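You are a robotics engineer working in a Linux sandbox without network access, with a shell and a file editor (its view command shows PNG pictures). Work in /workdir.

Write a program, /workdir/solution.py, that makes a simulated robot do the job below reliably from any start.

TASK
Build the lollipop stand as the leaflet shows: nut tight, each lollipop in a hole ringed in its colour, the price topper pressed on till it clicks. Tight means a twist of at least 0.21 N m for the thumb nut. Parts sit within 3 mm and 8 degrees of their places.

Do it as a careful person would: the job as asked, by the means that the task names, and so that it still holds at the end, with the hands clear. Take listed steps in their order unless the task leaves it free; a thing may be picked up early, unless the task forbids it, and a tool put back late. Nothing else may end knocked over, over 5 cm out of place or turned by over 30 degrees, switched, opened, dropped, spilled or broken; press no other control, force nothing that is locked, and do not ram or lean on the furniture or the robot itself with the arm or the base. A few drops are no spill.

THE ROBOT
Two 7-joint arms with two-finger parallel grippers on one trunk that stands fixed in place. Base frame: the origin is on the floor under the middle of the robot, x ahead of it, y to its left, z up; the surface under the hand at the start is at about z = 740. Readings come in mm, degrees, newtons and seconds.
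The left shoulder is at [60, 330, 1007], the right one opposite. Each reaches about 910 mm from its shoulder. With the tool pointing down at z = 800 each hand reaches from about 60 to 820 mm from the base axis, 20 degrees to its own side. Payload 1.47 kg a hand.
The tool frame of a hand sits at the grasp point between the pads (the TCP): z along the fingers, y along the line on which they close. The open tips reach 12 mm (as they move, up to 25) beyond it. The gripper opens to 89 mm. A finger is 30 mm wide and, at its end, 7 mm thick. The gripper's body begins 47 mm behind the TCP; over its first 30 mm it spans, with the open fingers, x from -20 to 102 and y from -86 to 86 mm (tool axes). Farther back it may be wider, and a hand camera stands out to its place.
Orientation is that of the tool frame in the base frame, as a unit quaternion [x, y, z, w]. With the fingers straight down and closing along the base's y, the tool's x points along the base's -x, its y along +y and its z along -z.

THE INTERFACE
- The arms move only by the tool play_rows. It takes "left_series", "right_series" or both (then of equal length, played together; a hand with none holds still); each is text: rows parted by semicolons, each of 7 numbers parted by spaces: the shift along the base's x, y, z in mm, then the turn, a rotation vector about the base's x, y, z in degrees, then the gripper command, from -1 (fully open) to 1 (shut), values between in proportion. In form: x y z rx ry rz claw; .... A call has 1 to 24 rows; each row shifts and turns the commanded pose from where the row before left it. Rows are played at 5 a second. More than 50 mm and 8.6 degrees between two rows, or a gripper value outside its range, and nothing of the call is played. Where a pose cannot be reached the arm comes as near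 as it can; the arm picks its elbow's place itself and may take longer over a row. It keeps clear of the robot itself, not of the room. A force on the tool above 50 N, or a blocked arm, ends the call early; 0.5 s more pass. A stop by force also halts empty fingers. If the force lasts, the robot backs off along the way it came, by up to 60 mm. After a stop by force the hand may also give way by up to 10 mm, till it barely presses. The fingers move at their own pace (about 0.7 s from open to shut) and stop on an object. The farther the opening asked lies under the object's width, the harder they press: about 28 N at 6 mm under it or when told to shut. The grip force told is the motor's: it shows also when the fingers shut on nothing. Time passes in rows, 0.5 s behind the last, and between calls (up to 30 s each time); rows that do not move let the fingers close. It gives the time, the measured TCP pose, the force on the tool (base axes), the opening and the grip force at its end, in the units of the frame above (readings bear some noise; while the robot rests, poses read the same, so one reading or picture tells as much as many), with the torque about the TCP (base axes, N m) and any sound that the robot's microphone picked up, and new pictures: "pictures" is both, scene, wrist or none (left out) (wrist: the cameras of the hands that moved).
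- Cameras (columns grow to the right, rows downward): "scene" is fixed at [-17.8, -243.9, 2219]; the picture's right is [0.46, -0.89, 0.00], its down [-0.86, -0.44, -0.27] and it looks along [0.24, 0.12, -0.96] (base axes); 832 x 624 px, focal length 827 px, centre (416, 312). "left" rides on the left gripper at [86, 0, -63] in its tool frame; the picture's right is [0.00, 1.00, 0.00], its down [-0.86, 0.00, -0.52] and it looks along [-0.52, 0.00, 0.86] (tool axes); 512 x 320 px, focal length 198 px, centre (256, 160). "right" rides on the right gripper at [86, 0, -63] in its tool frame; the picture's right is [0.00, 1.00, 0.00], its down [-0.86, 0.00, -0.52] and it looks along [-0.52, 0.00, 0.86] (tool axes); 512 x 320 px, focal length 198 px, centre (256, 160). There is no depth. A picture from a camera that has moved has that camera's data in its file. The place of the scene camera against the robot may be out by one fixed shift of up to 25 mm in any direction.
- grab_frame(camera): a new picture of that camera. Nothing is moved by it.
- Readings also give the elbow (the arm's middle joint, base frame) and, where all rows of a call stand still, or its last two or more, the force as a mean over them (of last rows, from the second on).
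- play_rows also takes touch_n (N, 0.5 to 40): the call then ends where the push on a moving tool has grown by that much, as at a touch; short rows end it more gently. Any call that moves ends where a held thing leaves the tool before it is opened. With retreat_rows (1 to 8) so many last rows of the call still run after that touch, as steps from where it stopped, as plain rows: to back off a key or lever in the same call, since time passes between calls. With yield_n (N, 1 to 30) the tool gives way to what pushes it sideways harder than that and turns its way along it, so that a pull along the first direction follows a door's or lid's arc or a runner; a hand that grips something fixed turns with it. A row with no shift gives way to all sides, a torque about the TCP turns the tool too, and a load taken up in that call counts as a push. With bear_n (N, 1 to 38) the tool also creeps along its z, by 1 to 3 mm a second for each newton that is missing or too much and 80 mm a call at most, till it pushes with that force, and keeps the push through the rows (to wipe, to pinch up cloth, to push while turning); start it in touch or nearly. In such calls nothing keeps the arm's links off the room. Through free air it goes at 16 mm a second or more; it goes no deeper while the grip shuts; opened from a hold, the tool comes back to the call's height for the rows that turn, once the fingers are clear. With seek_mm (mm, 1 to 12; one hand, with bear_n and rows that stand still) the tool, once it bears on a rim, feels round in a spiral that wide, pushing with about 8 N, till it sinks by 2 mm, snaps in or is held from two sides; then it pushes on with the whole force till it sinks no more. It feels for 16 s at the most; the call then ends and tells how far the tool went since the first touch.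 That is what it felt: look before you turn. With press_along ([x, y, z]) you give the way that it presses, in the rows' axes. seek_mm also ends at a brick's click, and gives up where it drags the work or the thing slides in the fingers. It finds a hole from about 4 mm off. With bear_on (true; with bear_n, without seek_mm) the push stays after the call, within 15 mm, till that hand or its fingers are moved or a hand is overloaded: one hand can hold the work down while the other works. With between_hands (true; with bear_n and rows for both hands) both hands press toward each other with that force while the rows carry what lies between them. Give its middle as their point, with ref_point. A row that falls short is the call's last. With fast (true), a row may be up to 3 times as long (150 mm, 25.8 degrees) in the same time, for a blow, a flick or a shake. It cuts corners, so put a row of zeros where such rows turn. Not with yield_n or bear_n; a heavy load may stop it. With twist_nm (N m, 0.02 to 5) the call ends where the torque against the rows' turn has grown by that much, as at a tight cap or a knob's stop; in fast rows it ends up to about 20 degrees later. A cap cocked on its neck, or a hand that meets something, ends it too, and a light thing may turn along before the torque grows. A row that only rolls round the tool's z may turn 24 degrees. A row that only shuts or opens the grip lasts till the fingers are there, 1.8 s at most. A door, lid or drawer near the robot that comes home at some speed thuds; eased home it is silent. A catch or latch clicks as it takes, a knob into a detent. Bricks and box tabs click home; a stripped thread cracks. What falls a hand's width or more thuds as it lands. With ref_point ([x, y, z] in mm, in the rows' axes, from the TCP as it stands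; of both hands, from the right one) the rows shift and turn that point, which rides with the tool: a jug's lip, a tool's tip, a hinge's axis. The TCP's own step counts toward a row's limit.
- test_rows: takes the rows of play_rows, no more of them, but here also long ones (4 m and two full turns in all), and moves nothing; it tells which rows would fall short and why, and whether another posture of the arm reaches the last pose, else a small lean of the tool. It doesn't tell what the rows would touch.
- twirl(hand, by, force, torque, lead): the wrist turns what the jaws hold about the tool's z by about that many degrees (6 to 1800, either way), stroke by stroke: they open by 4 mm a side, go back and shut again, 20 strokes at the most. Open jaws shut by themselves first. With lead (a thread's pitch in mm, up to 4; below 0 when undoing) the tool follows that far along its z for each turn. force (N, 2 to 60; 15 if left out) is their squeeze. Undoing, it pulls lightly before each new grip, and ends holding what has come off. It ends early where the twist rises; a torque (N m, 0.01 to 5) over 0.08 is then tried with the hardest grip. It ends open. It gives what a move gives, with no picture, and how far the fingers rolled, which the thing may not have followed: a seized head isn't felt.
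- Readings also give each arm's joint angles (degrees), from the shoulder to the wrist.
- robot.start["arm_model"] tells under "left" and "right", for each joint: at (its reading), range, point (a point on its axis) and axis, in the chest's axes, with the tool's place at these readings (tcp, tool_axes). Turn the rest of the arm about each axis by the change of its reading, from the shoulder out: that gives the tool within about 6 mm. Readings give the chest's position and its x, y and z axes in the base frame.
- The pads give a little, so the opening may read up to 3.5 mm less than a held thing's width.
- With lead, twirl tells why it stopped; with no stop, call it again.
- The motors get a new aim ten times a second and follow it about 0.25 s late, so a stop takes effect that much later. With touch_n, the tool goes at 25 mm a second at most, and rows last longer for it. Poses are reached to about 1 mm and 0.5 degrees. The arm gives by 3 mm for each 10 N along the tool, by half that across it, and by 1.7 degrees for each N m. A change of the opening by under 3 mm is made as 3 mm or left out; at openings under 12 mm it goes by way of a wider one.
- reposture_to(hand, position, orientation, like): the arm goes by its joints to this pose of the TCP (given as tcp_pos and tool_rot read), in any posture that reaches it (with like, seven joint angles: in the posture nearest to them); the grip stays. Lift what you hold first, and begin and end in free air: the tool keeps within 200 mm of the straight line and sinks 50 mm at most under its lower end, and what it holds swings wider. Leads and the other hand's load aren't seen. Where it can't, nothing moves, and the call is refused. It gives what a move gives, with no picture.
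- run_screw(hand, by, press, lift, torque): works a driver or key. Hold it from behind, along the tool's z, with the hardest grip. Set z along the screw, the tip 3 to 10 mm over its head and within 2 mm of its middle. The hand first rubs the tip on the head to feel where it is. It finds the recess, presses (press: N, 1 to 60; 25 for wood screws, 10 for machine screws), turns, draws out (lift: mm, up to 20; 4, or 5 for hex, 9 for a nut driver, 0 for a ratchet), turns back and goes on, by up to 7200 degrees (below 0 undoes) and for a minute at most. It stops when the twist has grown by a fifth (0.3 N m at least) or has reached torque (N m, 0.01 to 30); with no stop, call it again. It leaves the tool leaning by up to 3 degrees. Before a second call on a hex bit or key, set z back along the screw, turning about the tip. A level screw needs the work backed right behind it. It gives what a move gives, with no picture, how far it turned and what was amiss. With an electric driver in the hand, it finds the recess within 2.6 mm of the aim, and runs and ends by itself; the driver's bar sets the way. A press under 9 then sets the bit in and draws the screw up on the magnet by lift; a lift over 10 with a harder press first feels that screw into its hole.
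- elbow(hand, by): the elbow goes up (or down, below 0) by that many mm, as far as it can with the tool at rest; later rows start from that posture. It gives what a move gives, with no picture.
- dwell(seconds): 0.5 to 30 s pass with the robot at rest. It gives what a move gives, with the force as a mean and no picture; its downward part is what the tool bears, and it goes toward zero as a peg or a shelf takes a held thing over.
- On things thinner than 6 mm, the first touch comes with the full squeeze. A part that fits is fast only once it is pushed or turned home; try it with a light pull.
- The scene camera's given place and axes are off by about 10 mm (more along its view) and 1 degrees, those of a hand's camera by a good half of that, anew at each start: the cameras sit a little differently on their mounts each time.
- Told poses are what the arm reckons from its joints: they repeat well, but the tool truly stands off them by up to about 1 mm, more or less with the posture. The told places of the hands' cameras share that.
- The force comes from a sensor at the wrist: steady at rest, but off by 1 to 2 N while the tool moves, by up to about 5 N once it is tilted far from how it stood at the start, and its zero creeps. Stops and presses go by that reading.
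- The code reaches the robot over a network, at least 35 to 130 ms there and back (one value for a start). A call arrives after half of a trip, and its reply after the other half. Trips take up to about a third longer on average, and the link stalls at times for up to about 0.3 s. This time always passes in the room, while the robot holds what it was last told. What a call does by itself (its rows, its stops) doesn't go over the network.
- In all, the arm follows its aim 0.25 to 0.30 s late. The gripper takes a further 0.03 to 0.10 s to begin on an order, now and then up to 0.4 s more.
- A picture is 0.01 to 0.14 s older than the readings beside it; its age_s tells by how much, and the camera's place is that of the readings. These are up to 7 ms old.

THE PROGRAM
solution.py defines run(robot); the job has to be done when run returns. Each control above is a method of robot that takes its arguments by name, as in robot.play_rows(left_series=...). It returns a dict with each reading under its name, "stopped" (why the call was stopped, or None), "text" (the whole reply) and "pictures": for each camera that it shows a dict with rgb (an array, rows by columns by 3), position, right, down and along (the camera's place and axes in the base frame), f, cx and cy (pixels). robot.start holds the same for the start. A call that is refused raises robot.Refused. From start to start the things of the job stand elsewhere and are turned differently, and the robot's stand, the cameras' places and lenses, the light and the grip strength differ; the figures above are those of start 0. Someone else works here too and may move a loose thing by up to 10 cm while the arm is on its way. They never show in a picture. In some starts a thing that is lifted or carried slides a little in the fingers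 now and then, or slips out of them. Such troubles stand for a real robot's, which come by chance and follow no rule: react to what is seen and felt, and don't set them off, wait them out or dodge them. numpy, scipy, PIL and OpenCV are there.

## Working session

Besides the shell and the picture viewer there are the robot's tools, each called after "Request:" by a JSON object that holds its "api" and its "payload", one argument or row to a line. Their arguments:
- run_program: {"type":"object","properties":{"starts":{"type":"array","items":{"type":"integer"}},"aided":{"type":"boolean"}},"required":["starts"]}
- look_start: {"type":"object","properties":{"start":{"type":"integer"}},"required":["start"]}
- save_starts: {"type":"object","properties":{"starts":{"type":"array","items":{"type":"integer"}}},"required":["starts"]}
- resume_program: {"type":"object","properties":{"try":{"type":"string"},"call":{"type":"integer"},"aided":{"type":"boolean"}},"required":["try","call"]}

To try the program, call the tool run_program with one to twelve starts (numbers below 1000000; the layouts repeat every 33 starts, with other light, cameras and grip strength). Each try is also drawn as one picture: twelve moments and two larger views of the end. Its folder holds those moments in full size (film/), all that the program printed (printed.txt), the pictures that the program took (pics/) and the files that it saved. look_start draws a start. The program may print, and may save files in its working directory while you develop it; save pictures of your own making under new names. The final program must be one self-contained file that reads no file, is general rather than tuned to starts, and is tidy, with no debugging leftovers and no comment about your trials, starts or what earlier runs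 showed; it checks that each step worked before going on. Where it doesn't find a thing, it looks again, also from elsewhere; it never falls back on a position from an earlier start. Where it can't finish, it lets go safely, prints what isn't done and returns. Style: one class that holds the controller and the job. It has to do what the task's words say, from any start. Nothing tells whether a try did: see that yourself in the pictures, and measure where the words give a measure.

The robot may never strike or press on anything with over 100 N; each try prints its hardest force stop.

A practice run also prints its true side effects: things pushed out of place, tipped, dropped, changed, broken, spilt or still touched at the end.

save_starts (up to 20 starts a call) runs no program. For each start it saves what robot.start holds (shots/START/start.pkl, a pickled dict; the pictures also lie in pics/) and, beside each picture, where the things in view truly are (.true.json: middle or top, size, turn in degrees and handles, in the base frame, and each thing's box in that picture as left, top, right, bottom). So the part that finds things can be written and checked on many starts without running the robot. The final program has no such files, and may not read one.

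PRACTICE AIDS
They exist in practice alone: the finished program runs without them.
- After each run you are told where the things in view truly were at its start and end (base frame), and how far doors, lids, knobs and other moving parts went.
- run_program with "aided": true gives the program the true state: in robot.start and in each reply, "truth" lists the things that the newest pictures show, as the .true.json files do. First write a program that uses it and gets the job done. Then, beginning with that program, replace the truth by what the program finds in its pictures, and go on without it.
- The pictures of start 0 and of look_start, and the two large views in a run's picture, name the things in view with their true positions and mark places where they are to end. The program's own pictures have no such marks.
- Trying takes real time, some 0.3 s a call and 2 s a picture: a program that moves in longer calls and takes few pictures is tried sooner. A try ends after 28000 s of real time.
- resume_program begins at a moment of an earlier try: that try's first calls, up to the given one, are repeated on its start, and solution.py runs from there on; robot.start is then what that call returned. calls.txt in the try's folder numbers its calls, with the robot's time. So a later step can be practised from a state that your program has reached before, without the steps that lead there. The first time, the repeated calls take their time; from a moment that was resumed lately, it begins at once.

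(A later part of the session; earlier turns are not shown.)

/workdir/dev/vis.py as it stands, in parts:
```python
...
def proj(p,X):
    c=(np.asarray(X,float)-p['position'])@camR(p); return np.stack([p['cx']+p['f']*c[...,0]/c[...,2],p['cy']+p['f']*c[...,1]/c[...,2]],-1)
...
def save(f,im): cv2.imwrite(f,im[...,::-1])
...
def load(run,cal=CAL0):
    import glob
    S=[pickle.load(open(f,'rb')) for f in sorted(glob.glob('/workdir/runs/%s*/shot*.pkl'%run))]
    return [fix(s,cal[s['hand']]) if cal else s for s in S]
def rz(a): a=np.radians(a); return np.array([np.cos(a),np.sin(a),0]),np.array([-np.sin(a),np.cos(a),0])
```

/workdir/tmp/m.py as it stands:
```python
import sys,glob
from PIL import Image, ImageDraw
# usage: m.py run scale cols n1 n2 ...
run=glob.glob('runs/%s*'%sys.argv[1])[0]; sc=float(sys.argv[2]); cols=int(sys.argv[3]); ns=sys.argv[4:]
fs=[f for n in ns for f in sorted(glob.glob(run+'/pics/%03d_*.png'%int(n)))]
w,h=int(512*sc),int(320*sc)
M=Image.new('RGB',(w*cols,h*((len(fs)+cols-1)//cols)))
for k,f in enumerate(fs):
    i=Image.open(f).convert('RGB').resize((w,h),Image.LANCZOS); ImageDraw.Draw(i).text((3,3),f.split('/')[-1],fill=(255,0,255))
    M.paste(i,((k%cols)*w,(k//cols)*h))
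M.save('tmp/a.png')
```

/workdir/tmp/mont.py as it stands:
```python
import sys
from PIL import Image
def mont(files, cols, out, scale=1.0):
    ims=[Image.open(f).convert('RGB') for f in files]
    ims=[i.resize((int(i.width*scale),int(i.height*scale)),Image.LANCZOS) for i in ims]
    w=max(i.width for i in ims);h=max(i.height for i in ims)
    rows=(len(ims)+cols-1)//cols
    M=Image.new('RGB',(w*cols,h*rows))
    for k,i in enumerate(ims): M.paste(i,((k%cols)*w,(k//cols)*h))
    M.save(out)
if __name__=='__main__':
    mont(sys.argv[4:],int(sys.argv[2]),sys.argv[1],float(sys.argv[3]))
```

View /workdir/tmp/a.png

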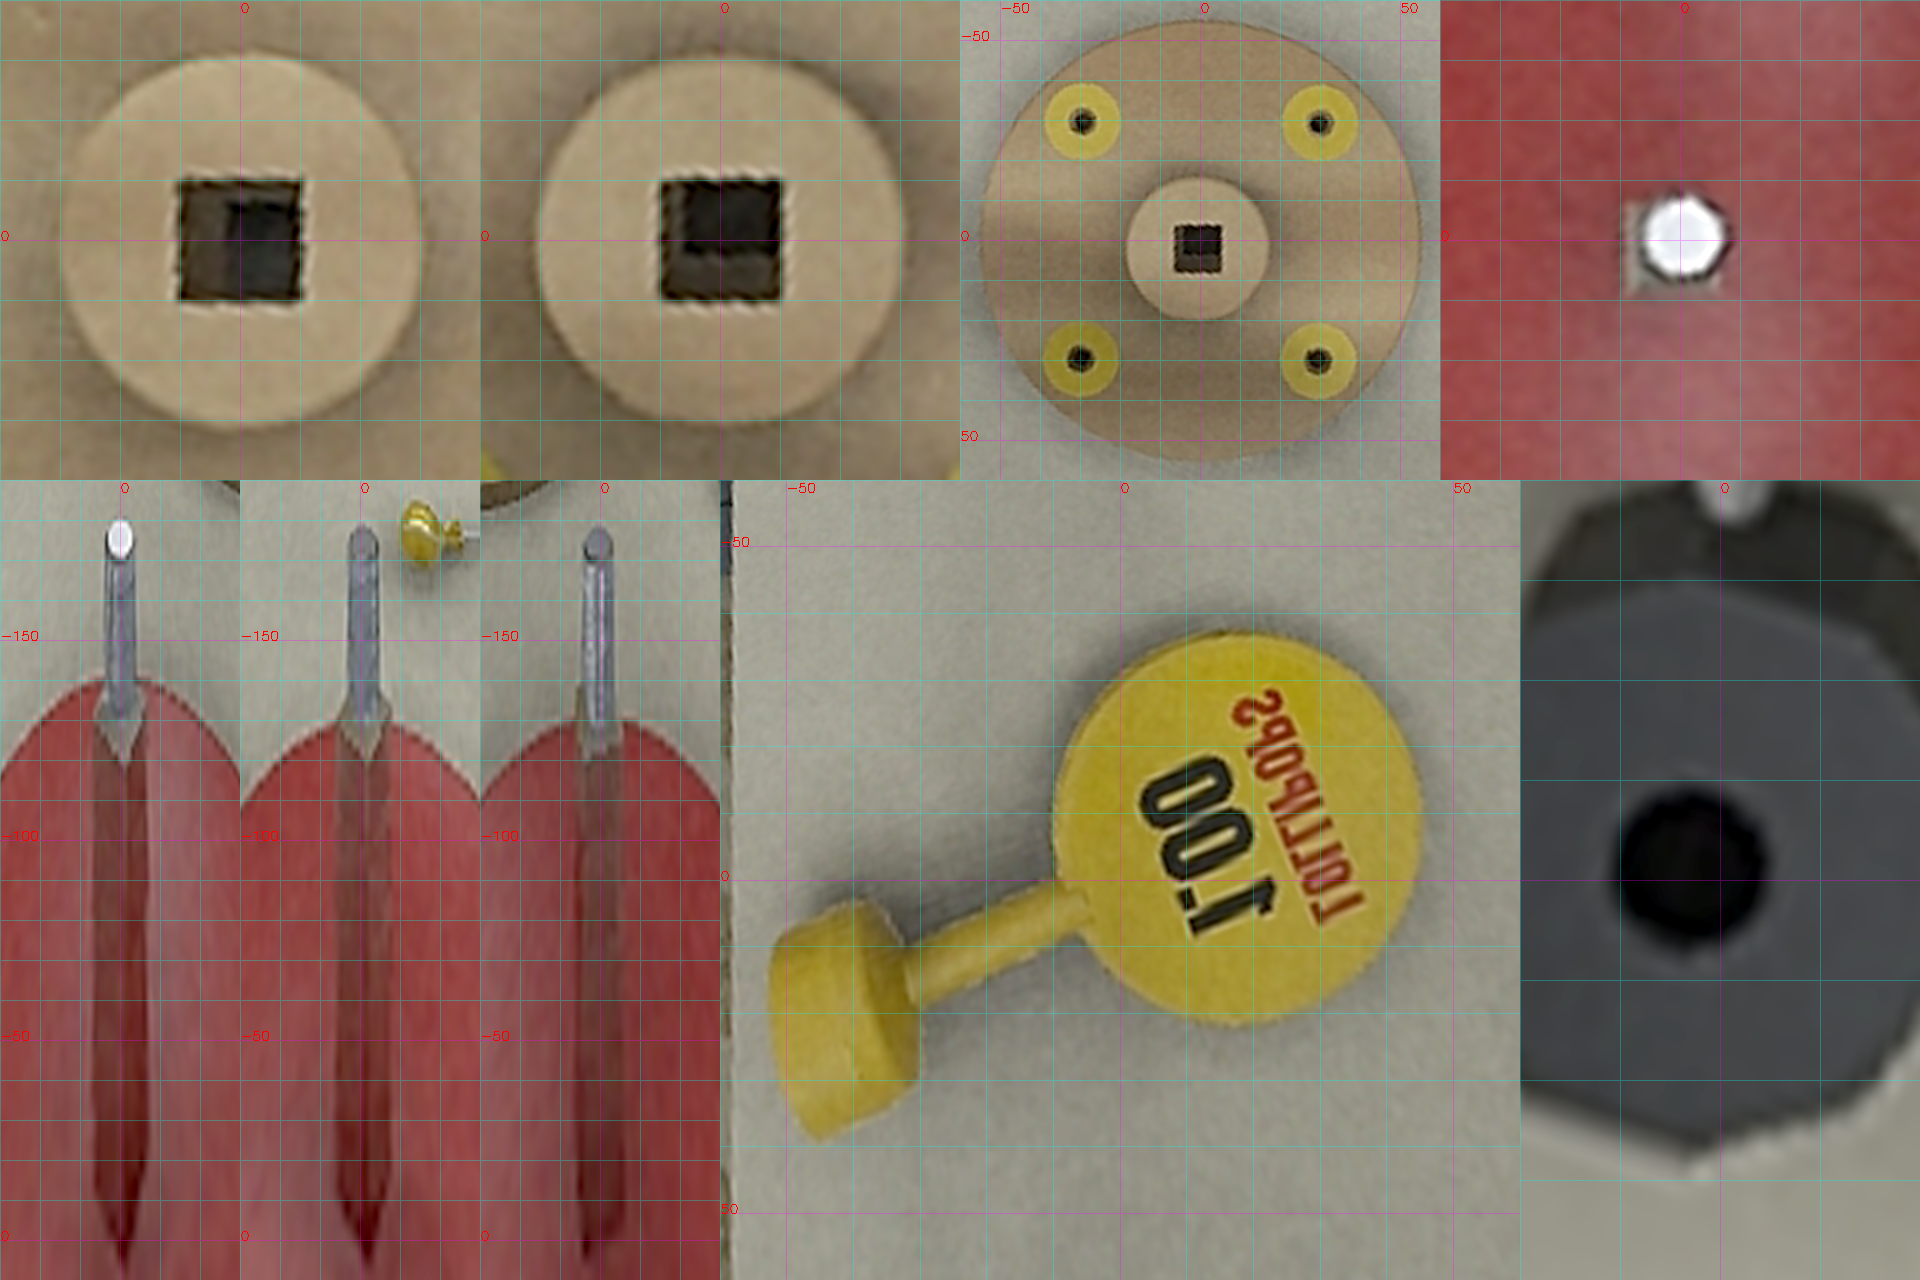

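View /workdir/tmp/b.png

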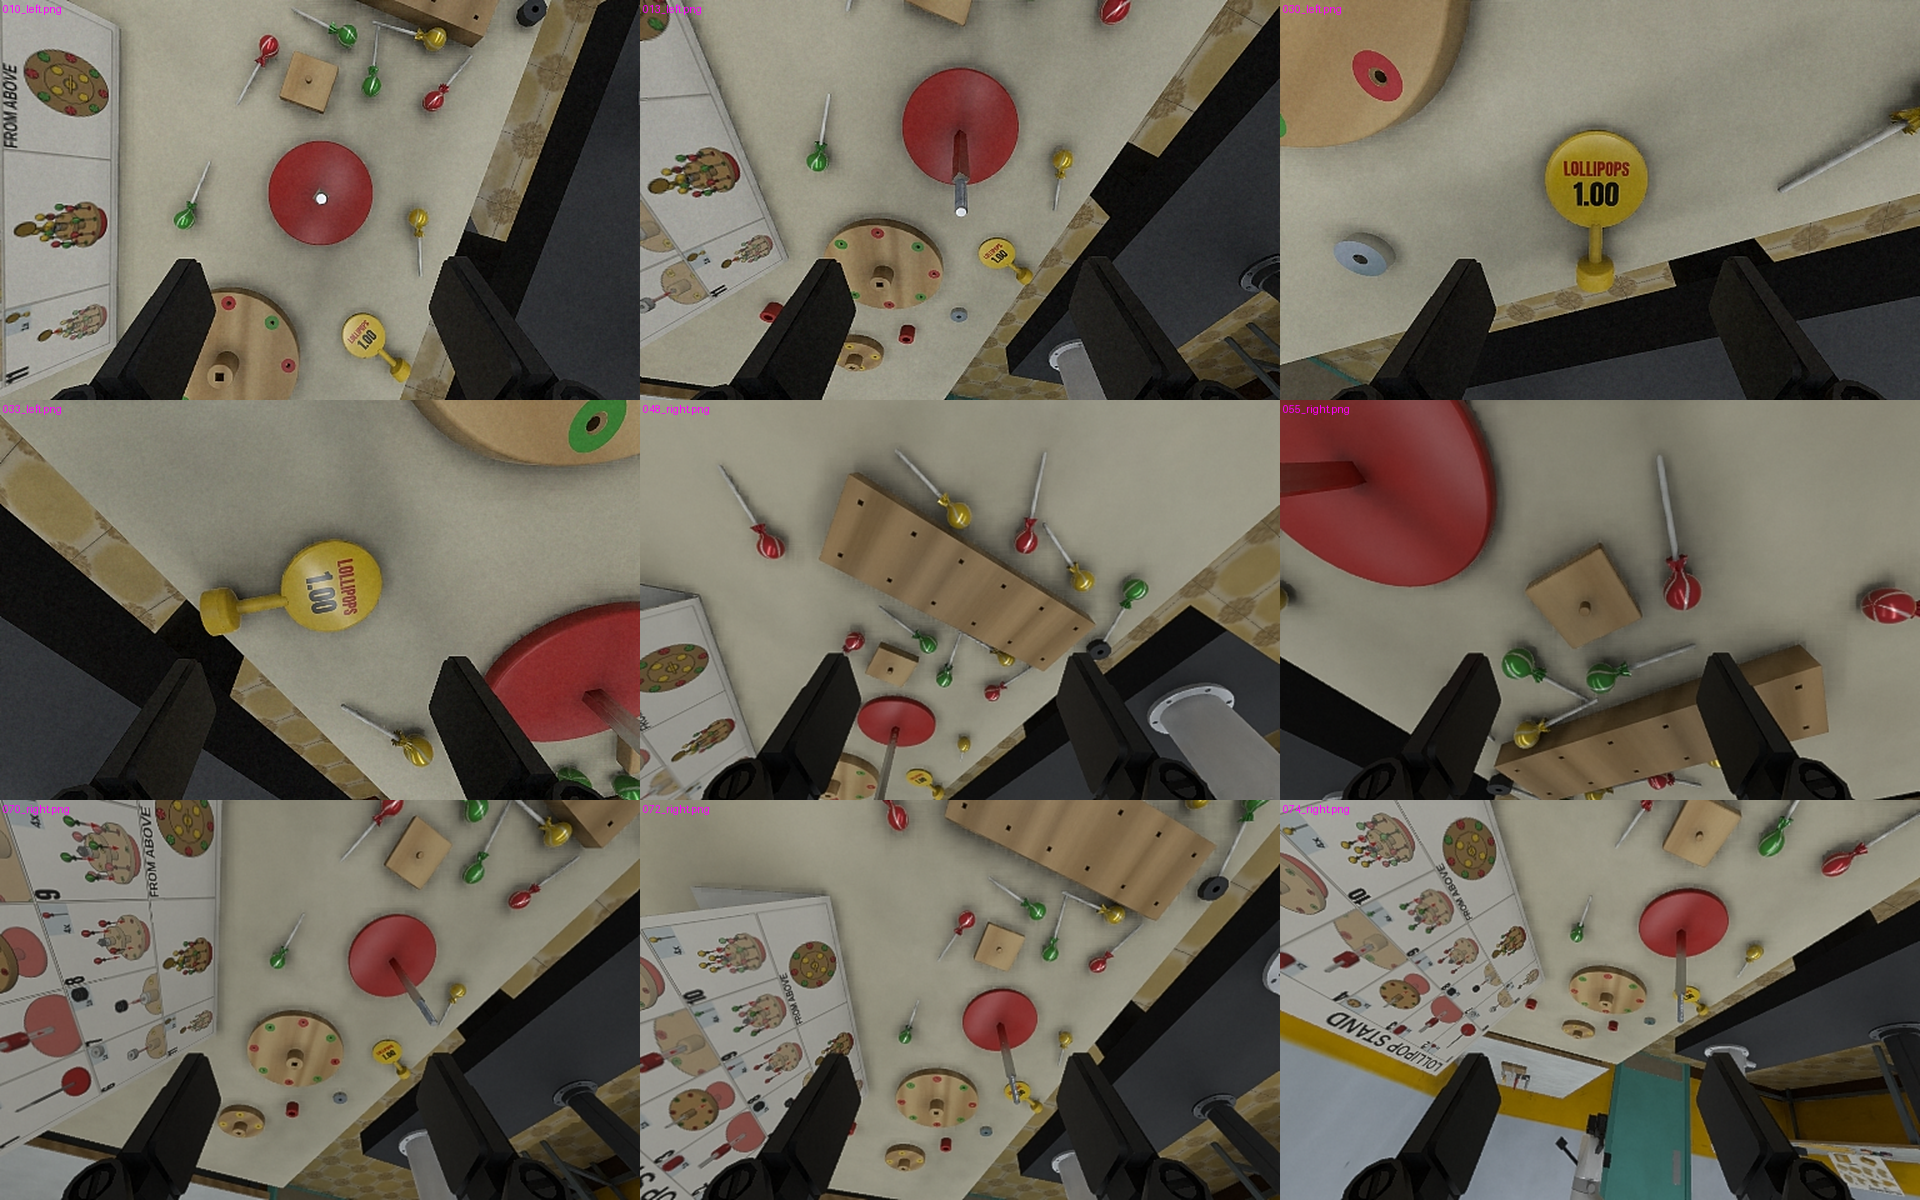

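```bash
cd /workdir
mkdir -p src; cat > src/a_geometry.py <<'E'
"""Builds the lollipop stand: threads the parts on the post, tightens the nut,
stands each lollipop in a hole of its colour and presses the price topper on.

Lengths are in mm and angles in degrees; places are in the robot's base frame.
"""
from types import SimpleNamespace

import cv2
import numpy as np
from scipy.optimize import least_squares
from scipy.spatial.transform import Rotation

HANDS = ("left", "right")
OTHER = {"left": "right", "right": "left"}
SIDE = {"left": 1.0, "right": -1.0}
EX, EY, UP = np.eye(3)
DOWN = np.diag([-1.0, 1.0, -1.0])
FULL_GAP = 88.8


# ---------------------------------------------------------------- geometry

def vec(*values):
    return np.array(values, float)


def norm(v):
    return np.linalg.norm(v, axis=-1)


def unit(v):
    v = np.asarray(v, float)
    return v / np.maximum(norm(v), 1e-9)[..., None]


def heading(angle):
    """The level unit vector(s) at this azimuth."""
    a = np.radians(angle)
    return np.stack([np.cos(a), np.sin(a), np.zeros_like(a)], -1)


def azimuth(v):
    return np.degrees(np.arctan2(v[..., 1], v[..., 0]))


def wrap(angle, period=360.0):
    return (angle + period / 2) % period - period / 2


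def turn(rotvec):
    return Rotation.from_rotvec(rotvec, degrees=True).as_matrix()


def rotvec(matrix):
    return Rotation.from_matrix(matrix).as_rotvec(degrees=True)


def swing(a, b):
    """The shortest rotation that takes direction a to direction b."""
    axis = np.cross(a, b)
    return turn(unit(axis) * np.degrees(np.arctan2(norm(axis), a @ b)))


def frame(z, x):
    """The axes with this z, and with an x as near as may be to the given one."""
    z = unit(z)
    y = unit(np.cross(z, x))
    return np.stack([np.cross(y, z), y, z], -1)


def across(axis):
    """Two unit vectors square to an axis and to each other."""
    return frame(axis, EX if abs(axis[0]) < 0.8 else EY).T[:2]


def tool_axes(yaw, lean=0.0):
    """The tool pointing down with its camera looking toward yaw; a lean above 0 lowers the camera."""
    return turn(yaw * UP) @ turn(-lean * EY) @ DOWN


# -------------------------------------------------------------- kinematics

def arm_from_model(model, chest, chest_axes):
    return SimpleNamespace(
        at=np.radians(model["at"]),
        points=np.array(model["point"]) @ chest_axes + chest,
        axes=unit(np.array(model["axis"]) @ chest_axes),
        tcp=np.array(model["tcp"]) @ chest_axes + chest,
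        tool=Rotation.from_matrix((np.array(model["tool_axes"]) @ chest_axes).T).as_matrix())


def forward(arm, joints):
    """Tool places, tool axes, joint points and joint axes for rows of joint angles (radians)."""
    rot, shift = np.tile(np.eye(3), (len(joints), 1, 1)), np.zeros((len(joints), 3))
    points, axes = [], []
    for k, (point, axis) in enumerate(zip(arm.points, arm.axes)):
        points.append(rot @ point + shift)
        axes.append(rot @ axis)
        skew = np.cross(np.eye(3), axis)
        angle = (joints[:, k] - arm.at[k])[:, None, None]
        rot = rot @ (np.eye(3) + np.sin(angle) * skew + (1 - np.cos(angle)) * skew @ skew)
        shift = points[-1] - rot @ point
    return rot @ arm.tcp + shift, rot @ arm.tool, np.stack(points, 1), np.stack(axes, 1)


def postures(arm, places, rots):
    """Elbow-up joint angles (degrees) for tool poses, and a cost for each: inf where out of reach."""
    places, rots = np.reshape(places, (-1, 3)), np.reshape(rots, (-1, 3, 3))
    sense = np.sign(arm.axes[0, 2])
    bearing = azimuth(places - 200 * rots[:, :, 2] - arm.points[0])
    roll = wrap(bearing - azimuth(rots[:, :, 0] + np.cross(rots[:, :, 1], -UP)))
    joints = np.tile(vec(0, 15, 0, 105, 0, 60, 0), (len(places), 1))
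    joints[:, 0], joints[:, 6] = sense * bearing, sense * roll
    joints = np.radians(joints)
    free = [0, 1, 3, 4, 5, 6]
    for _ in range(24):
        place, rot, points, axes = forward(arm, joints)
        error = np.hstack([(places - place) / 300, np.radians(rotvec(rots @ rot.transpose(0, 2, 1)))])
        if np.abs(error).max() < 1e-3:
            break
        jac = np.concatenate([np.cross(axes, place[:, None] - points) / 300, axes], 2)[:, free]
        step = np.linalg.solve(jac @ jac.transpose(0, 2, 1) + 2e-3 * np.eye(6), jac @ error[..., None])[..., 0]
        joints[:, free] += step / np.maximum(1, np.abs(step).max(1) / 0.4)[:, None]
    joints = wrap(np.degrees(joints))
    elbow, twist, bend, roll = joints[:, 3], np.abs(joints[:, 4]), joints[:, 5], np.abs(joints[:, 6])
    strain = np.stack([(roll - 100) / 25, (50 - elbow) / 25, (elbow - 155) / 15, (30 - bend) / 15,
                       (twist - 75) / 30, (bend - 130) / 20], 1)
    cost = (np.maximum(strain, 0) ** 2).sum(1)
    unfit = (norm(error) > 5e-3) | (roll > 135) | (elbow < 22) | (elbow > 174) | (bend < 10) | (twist > 125)
    return joints, np.where(unfit, np.inf, cost)


def split_rotation(rot):
    """A tool orientation as the lean of its z from straight down (a rotation vector) and its yaw."""
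    lean = swing(-UP, rot[:, 2])
    return rotvec(lean), azimuth(-(lean.T @ rot)[:, 0])

E
cat > src/m_motion.py <<'E'

class StandBuilder:
    """The controller of both arms, and the job."""

    def __init__(self, robot):
        self.robot = robot
        self.state = dict(robot.start)
        chest, chest_axes = np.array(self.state["chest position"]), np.array(self.state["chest axes"])
        self.arms = {h: arm_from_model(robot.start["arm_model"][h], chest, chest_axes) for h in HANDS}
        self.aim = {h: self.pose(h) for h in HANDS}
        self.gap = {h: FULL_GAP for h in HANDS}

    # ------------------------------------------------------------ controller

    def pose(self, hand):
        return np.array(self.state[f"{hand}_tcp_pos"]), Rotation.from_quat(self.state[f"{hand}_tool_rot"]).as_matrix()

    def force(self, hand):
        return np.array(self.state[f"{hand}_ft_force"])

    def opening(self, hand):
        return self.state[f"{hand}_finger_gap"]

    def call(self, control, **options):
        reply = getattr(self.robot, control)(**options)
        self.state.update(reply)
        return reply

    def rows(self, hand, path, step, sweep):
        """Cuts a path of poses into rows of at most step mm and sweep degrees."""
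        place, rot = self.aim[hand]
        claw = 1 - 2 * self.gap[hand] / FULL_GAP
        rows = []
        for to_place, to_rot in path:
            shift, spin = to_place - place, rotvec(to_rot @ rot.T)
            count = max(1, int(np.ceil(max(norm(shift) / step, norm(spin) / sweep))))
            rows += [np.r_[shift / count, spin / count, claw]] * count
            place, rot = to_place, to_rot
        return rows

    def play(self, paths, step=48.0, sweep=8.4, rest=0, pictures="none", **options):
        """Plays a path of poses for each hand named, and gives the last reply."""
        series = {h: self.rows(h, path, step, sweep) for h, path in paths.items()}
        length = max(len(rows) for rows in series.values()) + rest
        for rows in series.values():
            rows += [np.r_[np.zeros(6), rows[-1][6]]] * (length - len(rows))
        for first in range(0, length, 24):
            texts = {f"{h}_series": "; ".join(" ".join(f"{v:.4f}" for v in row) for row in rows[first:first + 24])
                     for h, rows in series.items()}
            reply = self.call("play_rows", pictures=pictures if first + 24 >= length else "none", **texts, **options)
            if reply["stopped"]:
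                break
        for hand, path in paths.items():
            place, rot = self.pose(hand)
            astray = norm(place - path[-1][0]) > 3 or norm(rotvec(rot @ path[-1][1].T)) > 2
            self.aim[hand] = (place, rot) if reply["stopped"] or astray or "bear_n" in options else path[-1]
        return reply

    def move(self, hand, place=None, rot=None, **options):
        """Moves a hand in a straight line."""
        goal = (self.aim[hand][0] if place is None else np.array(place, float),
                self.aim[hand][1] if rot is None else rot)
        return self.play({hand: [goal]}, **options)

    def shift(self, hand, by, **options):
        return self.move(hand, self.aim[hand][0] + by, **options)

    def grip(self, hand, gap, **options):
        """Drives the fingers to an opening, and waits for them."""
        self.gap[hand] = float(np.clip(gap, 0, FULL_GAP))
        return self.move(hand, **options)

    def route(self, hand, place, rot, height=None):
        """A path to a pose, by way of a height, that turns the wrist the way round which its joints allow."""
        start, start_rot = self.aim[hand]
        arm = self.arms[hand]
        now = np.array(self.state[f"{hand}_joint angles"])
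        blend = np.linspace(0, 1, 12)[:, None]
        between = forward(arm, np.radians(now + blend * (postures(arm, place, rot)[0] - now)))[1]
        yaws = np.unwrap([split_rotation(r)[1] for r in [start_rot, *between, rot]], period=360)
        lean_from, lean_to = split_rotation(start_rot)[0], split_rotation(rot)[0]
        lift = [p.copy() for p in (start, place)]
        if height is not None:
            for p in lift:
                p[2] = max(p[2], height)
        turning = np.hypot(yaws[-1] - yaws[0], norm(lean_to - lean_from))
        count = max(1, int(np.ceil(max(norm(lift[1] - lift[0]) / 47, turning / 8))))
        path = [(lift[0], start_rot)] if lift[0][2] > start[2] + 0.5 else []
        for s in np.linspace(0, 1, count + 1)[1:]:
            lean, yaw = lean_from + s * (lean_to - lean_from), yaws[0] + s * (yaws[-1] - yaws[0])
            path.append((lift[0] + s * (lift[1] - lift[0]), turn(lean) @ tool_axes(yaw)))
        return path + ([(place, rot)] if lift[1][2] > place[2] + 0.5 else [])

    def go(self, hand, place, rot, height=None, **options):
        return self.play({hand: self.route(hand, np.array(place, float), rot, height)}, **options)
E
cat > dev/exp.py <<'E'
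import pickle,sys
exec(open('/workdir/src/a_geometry.py').read()); exec(open('/workdir/src/m_motion.py').read())
np.set_printoptions(precision=2,suppress=True,linewidth=170)
class X(StandBuilder):
    n=0
    def __init__(s,robot):
        if 'arm_model' not in robot.start:
            robot.start['arm_model']=pickle.load(open('/workdir/shots/0/start.pkl','rb'))['arm_model']
        super().__init__(robot)
    def log(s,h,tag=''):
        t=s.state['text'].split('\n'); extra=[l for l in t if not l.startswith(('left_','right_','chest','t:','left joints','right joints','pictures'))]
        print('%-9s'%tag,s.state['t'],h[0],s.state[h+'_tcp_pos'],np.round(s.state[h+'_joint angles']).astype(int).tolist(),'gap',s.state[h+'_finger_gap'],'F',s.state[h+'_ft_force'],'M',s.state[h+'_moment'],extra or '')
    def shot(s,h,tag=''):
        r=s.move(h,pictures='wrist'); s.n+=1
        rec=dict(r['pictures'][h]); rec['st']={k:v for k,v in s.state.items() if k not in('pictures','truth','arm_model')}; rec['tag']=tag; rec['hand']=h
        pickle.dump(rec,open('shot%03d.pkl'%s.n,'wb'))
    def trim(s,h,p):
        for k in range(3):
            s.move(h); e=np.array(p)-s.pose(h)[0]
            if norm(e[:2])<0.3: break
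            s.shift(h,e*0.8)
E
cat > solution.py <<'E'
exec(open('/workdir/dev/exp.py').read())
def run(robot):
    b=X(robot); h='left'
    b.go('right',[400,-450,1000],tool_axes(150))
    P=vec(470,-52,0)
    def grasp_pose(c,z0,yaw,lean,x0=1):
        R=tool_axes(yaw,lean); a=np.radians(lean)
        tip=vec(c[0],c[1],z0+2+(15-x0)*np.sin(a))
        return tip-R@vec(x0,0,24),R
    def part(c,z0,bottom,yaw,lean,yaw2,seat,name,gap=20):
        p,R=grasp_pose(c,z0,yaw,lean); print(postures(b.arms[h],p,R))
        b.gap[h]=50
        b.go(h,p+vec(0,0,60),R,1000); b.log(h,name)
        b.move(h,p,touch_n=5); b.log(h,'down'); b.trim(h,p); b.grip(h,gap); b.log(h,'grip'); b.shot(h,name)
        off=R.T@(vec(c[0],c[1],bottom)-b.pose(h)[0])
        b.shift(h,vec(0,0,60)); b.call('dwell',seconds=0.5); b.log(h,'lifted')
        R=tool_axes(yaw2,lean); p=P+vec(0,0,920)-R@off;  print(postures(b.arms[h],p,R))
        b.go(h,p,R,1020); b.trim(h,p); b.log(h,'over'); b.shot(h,name)
        r=b.shift(h,vec(0,0,seat-920-2),touch_n=5); b.log(h,'lower'); print('bottom at',(b.pose(h)[0]+R@off))
        if b.pose(h)[0][2]+(R@off)[2]>seat+4:
            b.shot(h,name)
            b.move(h,rest=3,bear_n=6,seek_mm=3,press_along=[0,0,-1]); b.log(h,'seek'); print('bottom at',(b.pose(h)[0]+R@off))
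            r=b.shift(h,vec(0,0,seat-2-(b.pose(h)[0]+R@off)[2]),touch_n=5); b.log(h,'lower'); print('bottom at',(b.pose(h)[0]+R@off))
        b.shot(h,name); b.grip(h,50); b.log(h,'open')
        b.shift(h,vec(0,0,1000-b.aim[h][0][2])); b.log(h,'up'); b.shot(h,name)
    part((437,363),740,740,100,35,60,750,'spacer')
    part((511.5,197.4),758,740,-73+180,33,165-90,772,'large')
E
python3 - <<'E'
exec(open('/workdir/dev/exp.py').read())
class Rb: start=pickle.load(open('shots/0/start.pkl','rb'))
b=X(Rb)
for h,p in (('left',(470,-52,800)),('right',(470,-52,800))):
  for lean in (0,33,-33):
    q,c=postures(b.arms[h],[p]*12,[tool_axes(y,lean) for y in range(0,360,30)]); print(h,lean,c.round(1),q[:,6].round(),q[:,5].round())
E
```

```text
left 0 [inf 0.1 0.  0.  0.  0.  0.  0.  0.  1.7 inf inf] [-137. -107.  -77.  -47.  -17.   13.   43.   73.  103.  133.  163. -167.] [44. 44. 44. 44. 44. 44. 44. 44. 44. 44. 44. 44.]
left 33 [0.1 0.  0.  0.  0.  0.  0.  0.  0.  0.  inf inf] [-74. -62. -48. -32. -13.  10.  30.  46.  60.  73.  85. -87.] [ 26.  47.  68.  86.  99. 101.  88.  70.  50.  29.   7.   4.]
left -33 [inf 1.8 0.6 0.1 inf inf 0.1 0.5 1.6 inf inf inf] [-150. -134. -120. -107.  -95.   93.  106.  118.  132.  148.  167. -170.] [ 88.  70.  50.  29.   7.   4.  26.  47.  68.  86.  99. 101.]
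right 0 [inf inf inf 0.9 0.  0.  0.  0.  0.  0.  0.  0.4] [-146. -176.  154.  124.   94.   64.   34.    4.  -26.  -56.  -86. -116.] [38. 38. 38. 38. 38. 38. 38. 38. 38. 38. 38. 38.]
right 33 [0.7 inf 1.6 0.  0.  0.  0.  0.  0.  0.  0.  0. ] [-68. 172.  69.  62.  51.  37.  21.   3. -16. -33. -47. -59.] [ 18. -17.  13.  33.  52.  69.  82.  88.  84.  73.  57.  38.]
right -33 [inf inf inf inf 1.7 0.7 0.9 inf 1.9 0.5 1.3 inf] [-159. -177.  164.  147.  132.  121.  112.   -8. -111. -118. -129. -143.] [ 82.  88.  84.  73.  57.  38.  18. -17.  13.  33.  52.  69.]
```

Request:
{"api": "run_program", "payload": {
  "starts": [0]
}}

```text
start 0: the program ran to its end; ended at 82 s after 49 calls; force stops 0; side effects: none; picture: runs/009_start0/film.png
truly, at the start (base frame, mm): stand foot middle [470.0, -52.0, 828.0], turned 165.0 degrees; large tier middle [512.0, 197.0, 761.0], turned -73.0 degrees; small tier middle [522.0, 471.0, 759.0], turned 68.0 degrees; spacer middle [688.0, 376.0, 751.0], turned 69.0 degrees; spacer middle [437.0, 363.0, 751.0], turned -77.0 degrees; collar middle [356.0, 278.0, 744.0], turned 1.0 degrees; red lollipop middle [489.0, -458.0, 748.0], turned -156.0 degrees; red lollipop middle [361.0, -241.0, 748.0], turned 159.0 degrees; red lollipop middle [599.0, -170.0, 748.0], turned -14.0 degrees; red lollipop middle [735.0, -308.0, 748.0], turned -131.0 degrees; green lollipop middle [461.0, -234.0, 748.0], turned -168.0 degrees; green lollipop middle [537.0, -255.0, 748.0], turned -101.0 degrees; green lollipop middle [317.0, -412.0, 751.0], turned 23.0 degrees; green lollipop middle [623.0, 4.0, 748.0], turned 178.0 degrees; yellow lollipop middle [325.0, -32.0, 748.0], turned -126.0 degrees; yellow lollipop middle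 [583.0, -423.0, 748.0], turned -104.0 degrees
truly, at the end (base frame, mm): stand foot middle [469.0, -51.0, 828.0], turned 165.0 degrees; large tier middle [484.0, 145.0, 761.0], turned -73.0 degrees; small tier middle [522.0, 471.0, 759.0], turned 68.0 degrees; spacer middle [688.0, 376.0, 751.0], turned 69.0 degrees; spacer middle [469.0, -50.0, 767.0], turned -117.0 degrees; collar middle [356.0, 278.0, 744.0], turned 1.0 degrees; red lollipop middle [489.0, -458.0, 748.0], turned -156.0 degrees; red lollipop middle [361.0, -241.0, 748.0], turned 159.0 degrees; red lollipop middle [599.0, -170.0, 748.0], turned -14.0 degrees; red lollipop middle [735.0, -308.0, 748.0], turned -131.0 degrees; green lollipop middle [461.0, -234.0, 748.0], turned -168.0 degrees; green lollipop middle [537.0, -255.0, 748.0], turned -101.0 degrees; green lollipop middle [317.0, -412.0, 751.0], turned 23.0 degrees; green lollipop middle [623.0, 4.0, 748.0], turned 178.0 degrees; yellow lollipop middle [325.0, -32.0, 748.0], turned -126.0 degrees; yellow lollipop middle [583.0, -423.0, 748.0], turned -104.0 degrees
.5] [44, 32, 18, 81, -39, 90, -52] gap 30.0 F [-0.6, 0.0, 0.2] M [0.04, -0.06, -0.05] 
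lower     37.9 l [463.7, -62.8, 785.8] [44, 44, 16, 88, -44, 74, -41] gap 30.0 F [-0.7, 0.3, 0.6] M [0.02, -0.06, -0.05] ["stopped in row 4 (left hand): the force on the tool changed by as much as was asked; the commanded pose now lies on the row's line, as far along as the tool got"]
bottom at [470.06 -51.95 755.4 ]
seek      46.7 l [463.4, -60.6, 785.9] [44, 44, 16, 88, -43, 74, -41] gap 30.0 F [-0.7, 0.0, 0.7] M [0.03, -0.06, -0.06] ['the left tool went since the first touch: [-0.7, 2.1, -0.1]', 'stopped in row 4 (left hand): it sank and bears again, or is held from two sides; the commanded pose is now the measured one']
bottom at [469.76 -49.75 755.5 ]
lower     47.7 l [463.3, -60.6, 785.9] [44, 44, 16, 88, -43, 74, -41] gap 30.0 F [-0.9, 0.2, 1.0] M [0.04, -0.05, -0.05] ["stopped in row 1 (left hand): the force on the tool changed by as much as was asked; the commanded pose now lies on the row's line, as far along as the tool got"]
bottom at [469.66 -49.75 755.5 ]
open      49.6 l [463.4, -60.6, 785.8] [44, 44, 16, 88, -43, 74, -41] gap 50.1 F [-0.6, 0.0, 0.2] M [0.03, -0.05, -0.05] 
up        51.2 l [463.1, -60.1, 999.9] [45, 30, 18, 76, -38, 96, -55] gap 50.1 F [-0.4, 0.2, -0.2] M [0.03, -0.04, -0.05] 
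(array([[ 27.84,  33.24,   0.  , 102.79, -24.21,  70.31, -31.53]]), array([0.]))
large     54.9 l [515.2, 185.6, 847.6] [23, 28, 6, 101, -25, 78, -33] gap 50.1 F [-0.3, -0.6, -0.1] M [0.11, -0.04, -0.06] 
down      57.9 l [515.2, 185.9, 788.0] [23, 33, 5, 103, -27, 71, -30] gap 50.1 F [-0.2, -0.1, 0.2] M [0.04, -0.02, -0.03] 
grip      59.7 l [515.1, 185.8, 788.2] [23, 33, 5, 103, -27, 71, -30] gap 20.1 F [-0.2, -0.2, 0.0] M [0.06, -0.02, -0.03] 
lifted    62.7 l [515.1, 185.5, 848.2] [23, 27, 6, 101, -25, 78, -33] gap 20.1 F [-0.3, -0.2, -0.2] M [0.08, -0.04, -0.04] 
(array([[ 55.02,  37.59,   0.  ,  65.93, -24.93,  98.31, -48.81]]), array([0.]))
over      70.7 l [467.3, -63.8, 967.7] [45, 39, 17, 65, -34, 102, -44] gap 20.1 F [-0.3, 0.0, 0.1] M [0.03, -0.03, -0.03] 
lower     78.1 l [467.3, -63.6, 817.8] [44, 46, 16, 77, -35, 84, -36] gap 20.1 F [-0.6, -0.2, 0.0] M [0.08, -0.07, -0.05] 
bottom at [470.39 -51.85 769.6 ]
open      80.2 l [467.2, -63.9, 818.2] [44, 46, 16, 77, -35, 84, -36] gap 50.1 F [-0.6, -0.2, 0.3] M [0.06, -0.07, -0.05] 
up        81.6 l [467.0, -63.5, 1000.2] [46, 39, 16, 60, -33, 106, -47] gap 50.1 F [-0.3, -0.1, -0.1] M [0.07, -0.04, -0.03]
```

```bash
cd /workdir; head -8 runs/009_start0/printed.txt | cut -c1-200; python3 tmp/m.py 009 1.0 4 $(ls runs/009_start0/pics/*.png | sed 's/.*\///;s/_.*//' | tail -n +4); python3 tmp/mont.py tmp/b.png 4 0.6 runs/009_start0/film/*; ls runs/009_start0/film
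```

```text
(array([[ 12.1 ,  16.03,   0.  , 135.84, -42.66,  51.64, -33.87]]), array([0.]))
spacer    8.7 l [439.6, 350.1, 830.4] [15, 7, -2, 136, -38, 59, -40] gap 50.1 F [-0.4, -0.5, -0.1] M [0.1, -0.04, -0.05] 
down      11.7 l [439.6, 349.9, 770.0] [15, 16, -3, 136, -42, 51, -34] gap 50.1 F [-0.3, -0.5, 0.1] M [0.09, -0.04, -0.04] 
grip      17.9 l [439.1, 350.6, 770.4] [15, 16, -3, 136, -42, 51, -34] gap 30.0 F [-0.1, -0.3, 0.1] M [0.08, -0.03, -0.03] 
lifted    20.8 l [439.0, 350.1, 831.1] [15, 7, -2, 136, -38, 59, -40] gap 30.0 F [-0.5, -0.3, -0.1] M [0.08, -0.07, -0.07] 
(array([[ 56.93,  30.74,   0.  ,  81.03, -30.82,  86.42, -56.06]]), array([0.]))
over      29.5 l [463.5, -62.1, 949.5] [44, 32, 18, 81, -39, 90, -52] gap 30.0 F [-0.6, 0.0, 0.2] M [0.04, -0.06, -0.05] 
lower     37.9 l [463.7, -62.8, 785.8] [44, 44, 16, 88, -44, 74, -41] gap 30.0 F [-0.7, 0.3, 0.6] M [0.02, -0.06, -0.05] ["stopped in row 4 (left hand): the force on the tool changed by as much as was
00_0s.png
01_9s.png
02_14s.png
03_20s.png
04_25s.png
05_38s.png
06_52s.png
07_58s.png
08_66s.png
09_72s.png
10_78s.png
11_82s.png
```

View /workdir/tmp/a.png

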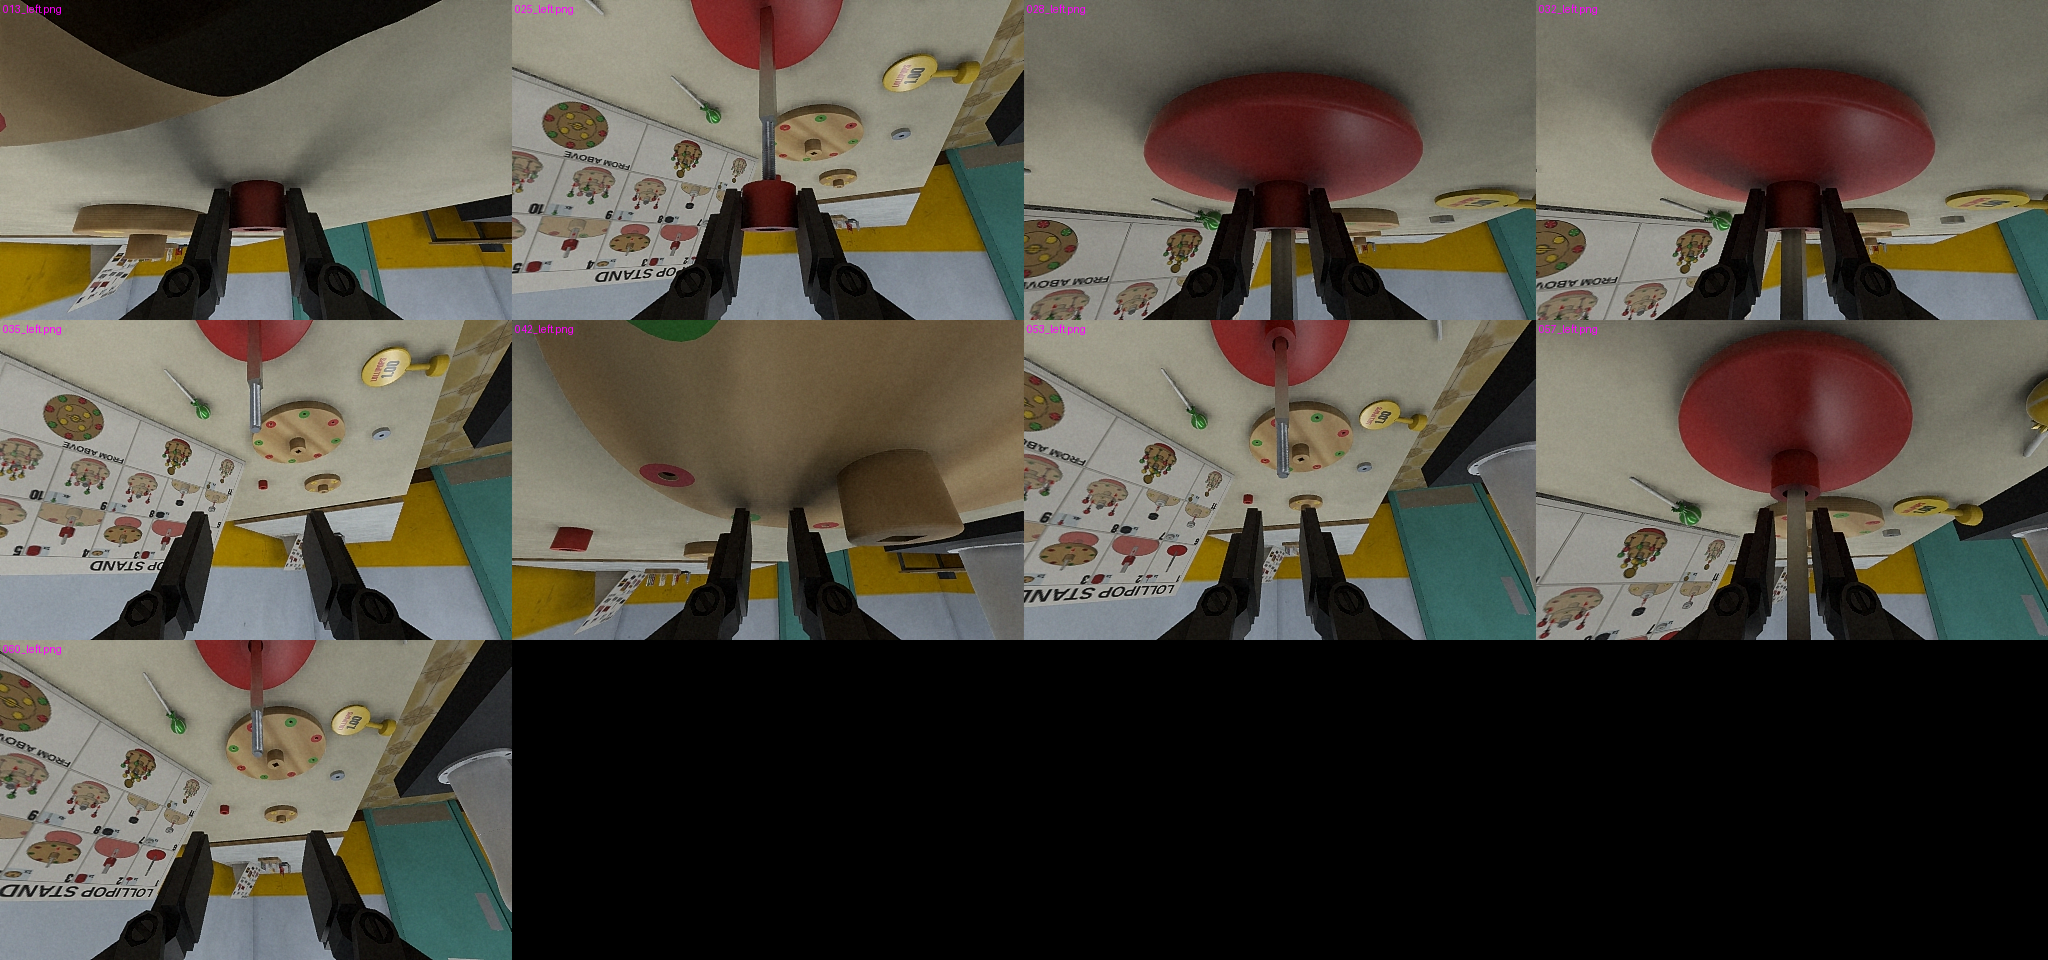

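View /workdir/runs/009_start0/film.png

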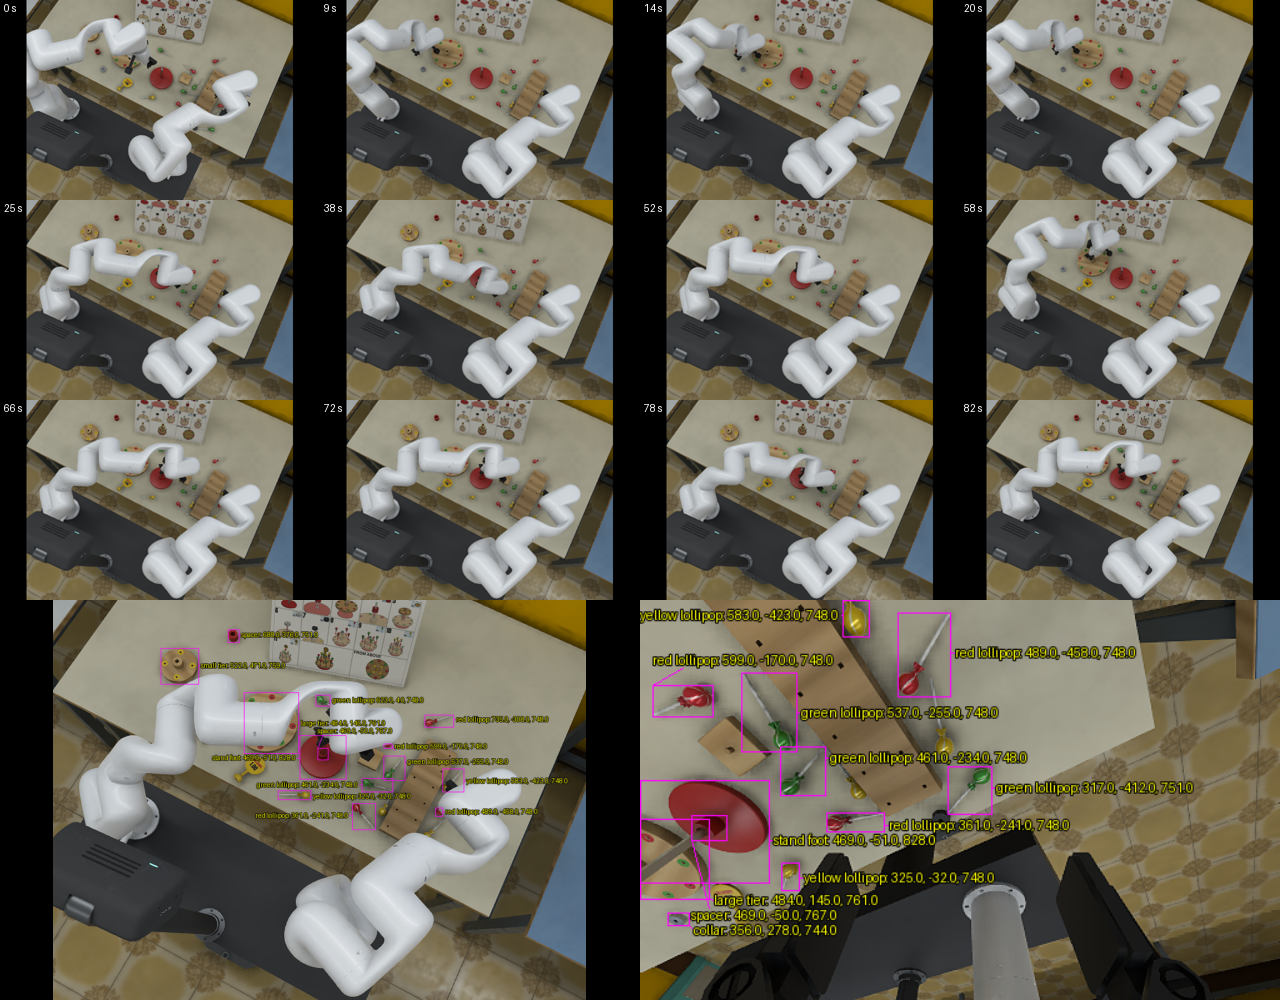

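```bash
cd /workdir; python3 - <<'E'
import sys; sys.path.insert(0,'dev')
from vis import *
S=load('009'); out=[]
for k in (0,1,4,5):
    p=S[k]; im=np.ascontiguousarray(p['rgb']).copy()
    for c,col in (((511.5,197.4),(255,0,255)),((484,145),(0,255,255))):
        for a in range(0,360,3):
            X=np.r_[c,756]+92*rz(a)[0]
            if (X-p['position'])@p['along']>5:
                u=proj(p,X); cv2.circle(im,(int(u[0]),int(u[1])),0,col,-1)
    out.append(im); print(p['st']['t'],p['position'])
save('tmp/a.png',np.vstack([np.hstack(out[:2]),np.hstack(out[2:])]))
E
```

```text
18.7 [456.39043815 257.64963384 769.84344181]
30.3 [ 416.5582869  -144.42764944  949.34043057]
52.0 [ 417.00847865 -142.79875552  999.51333888]
60.6 [543.48399778  95.54196653 791.65527542]
```

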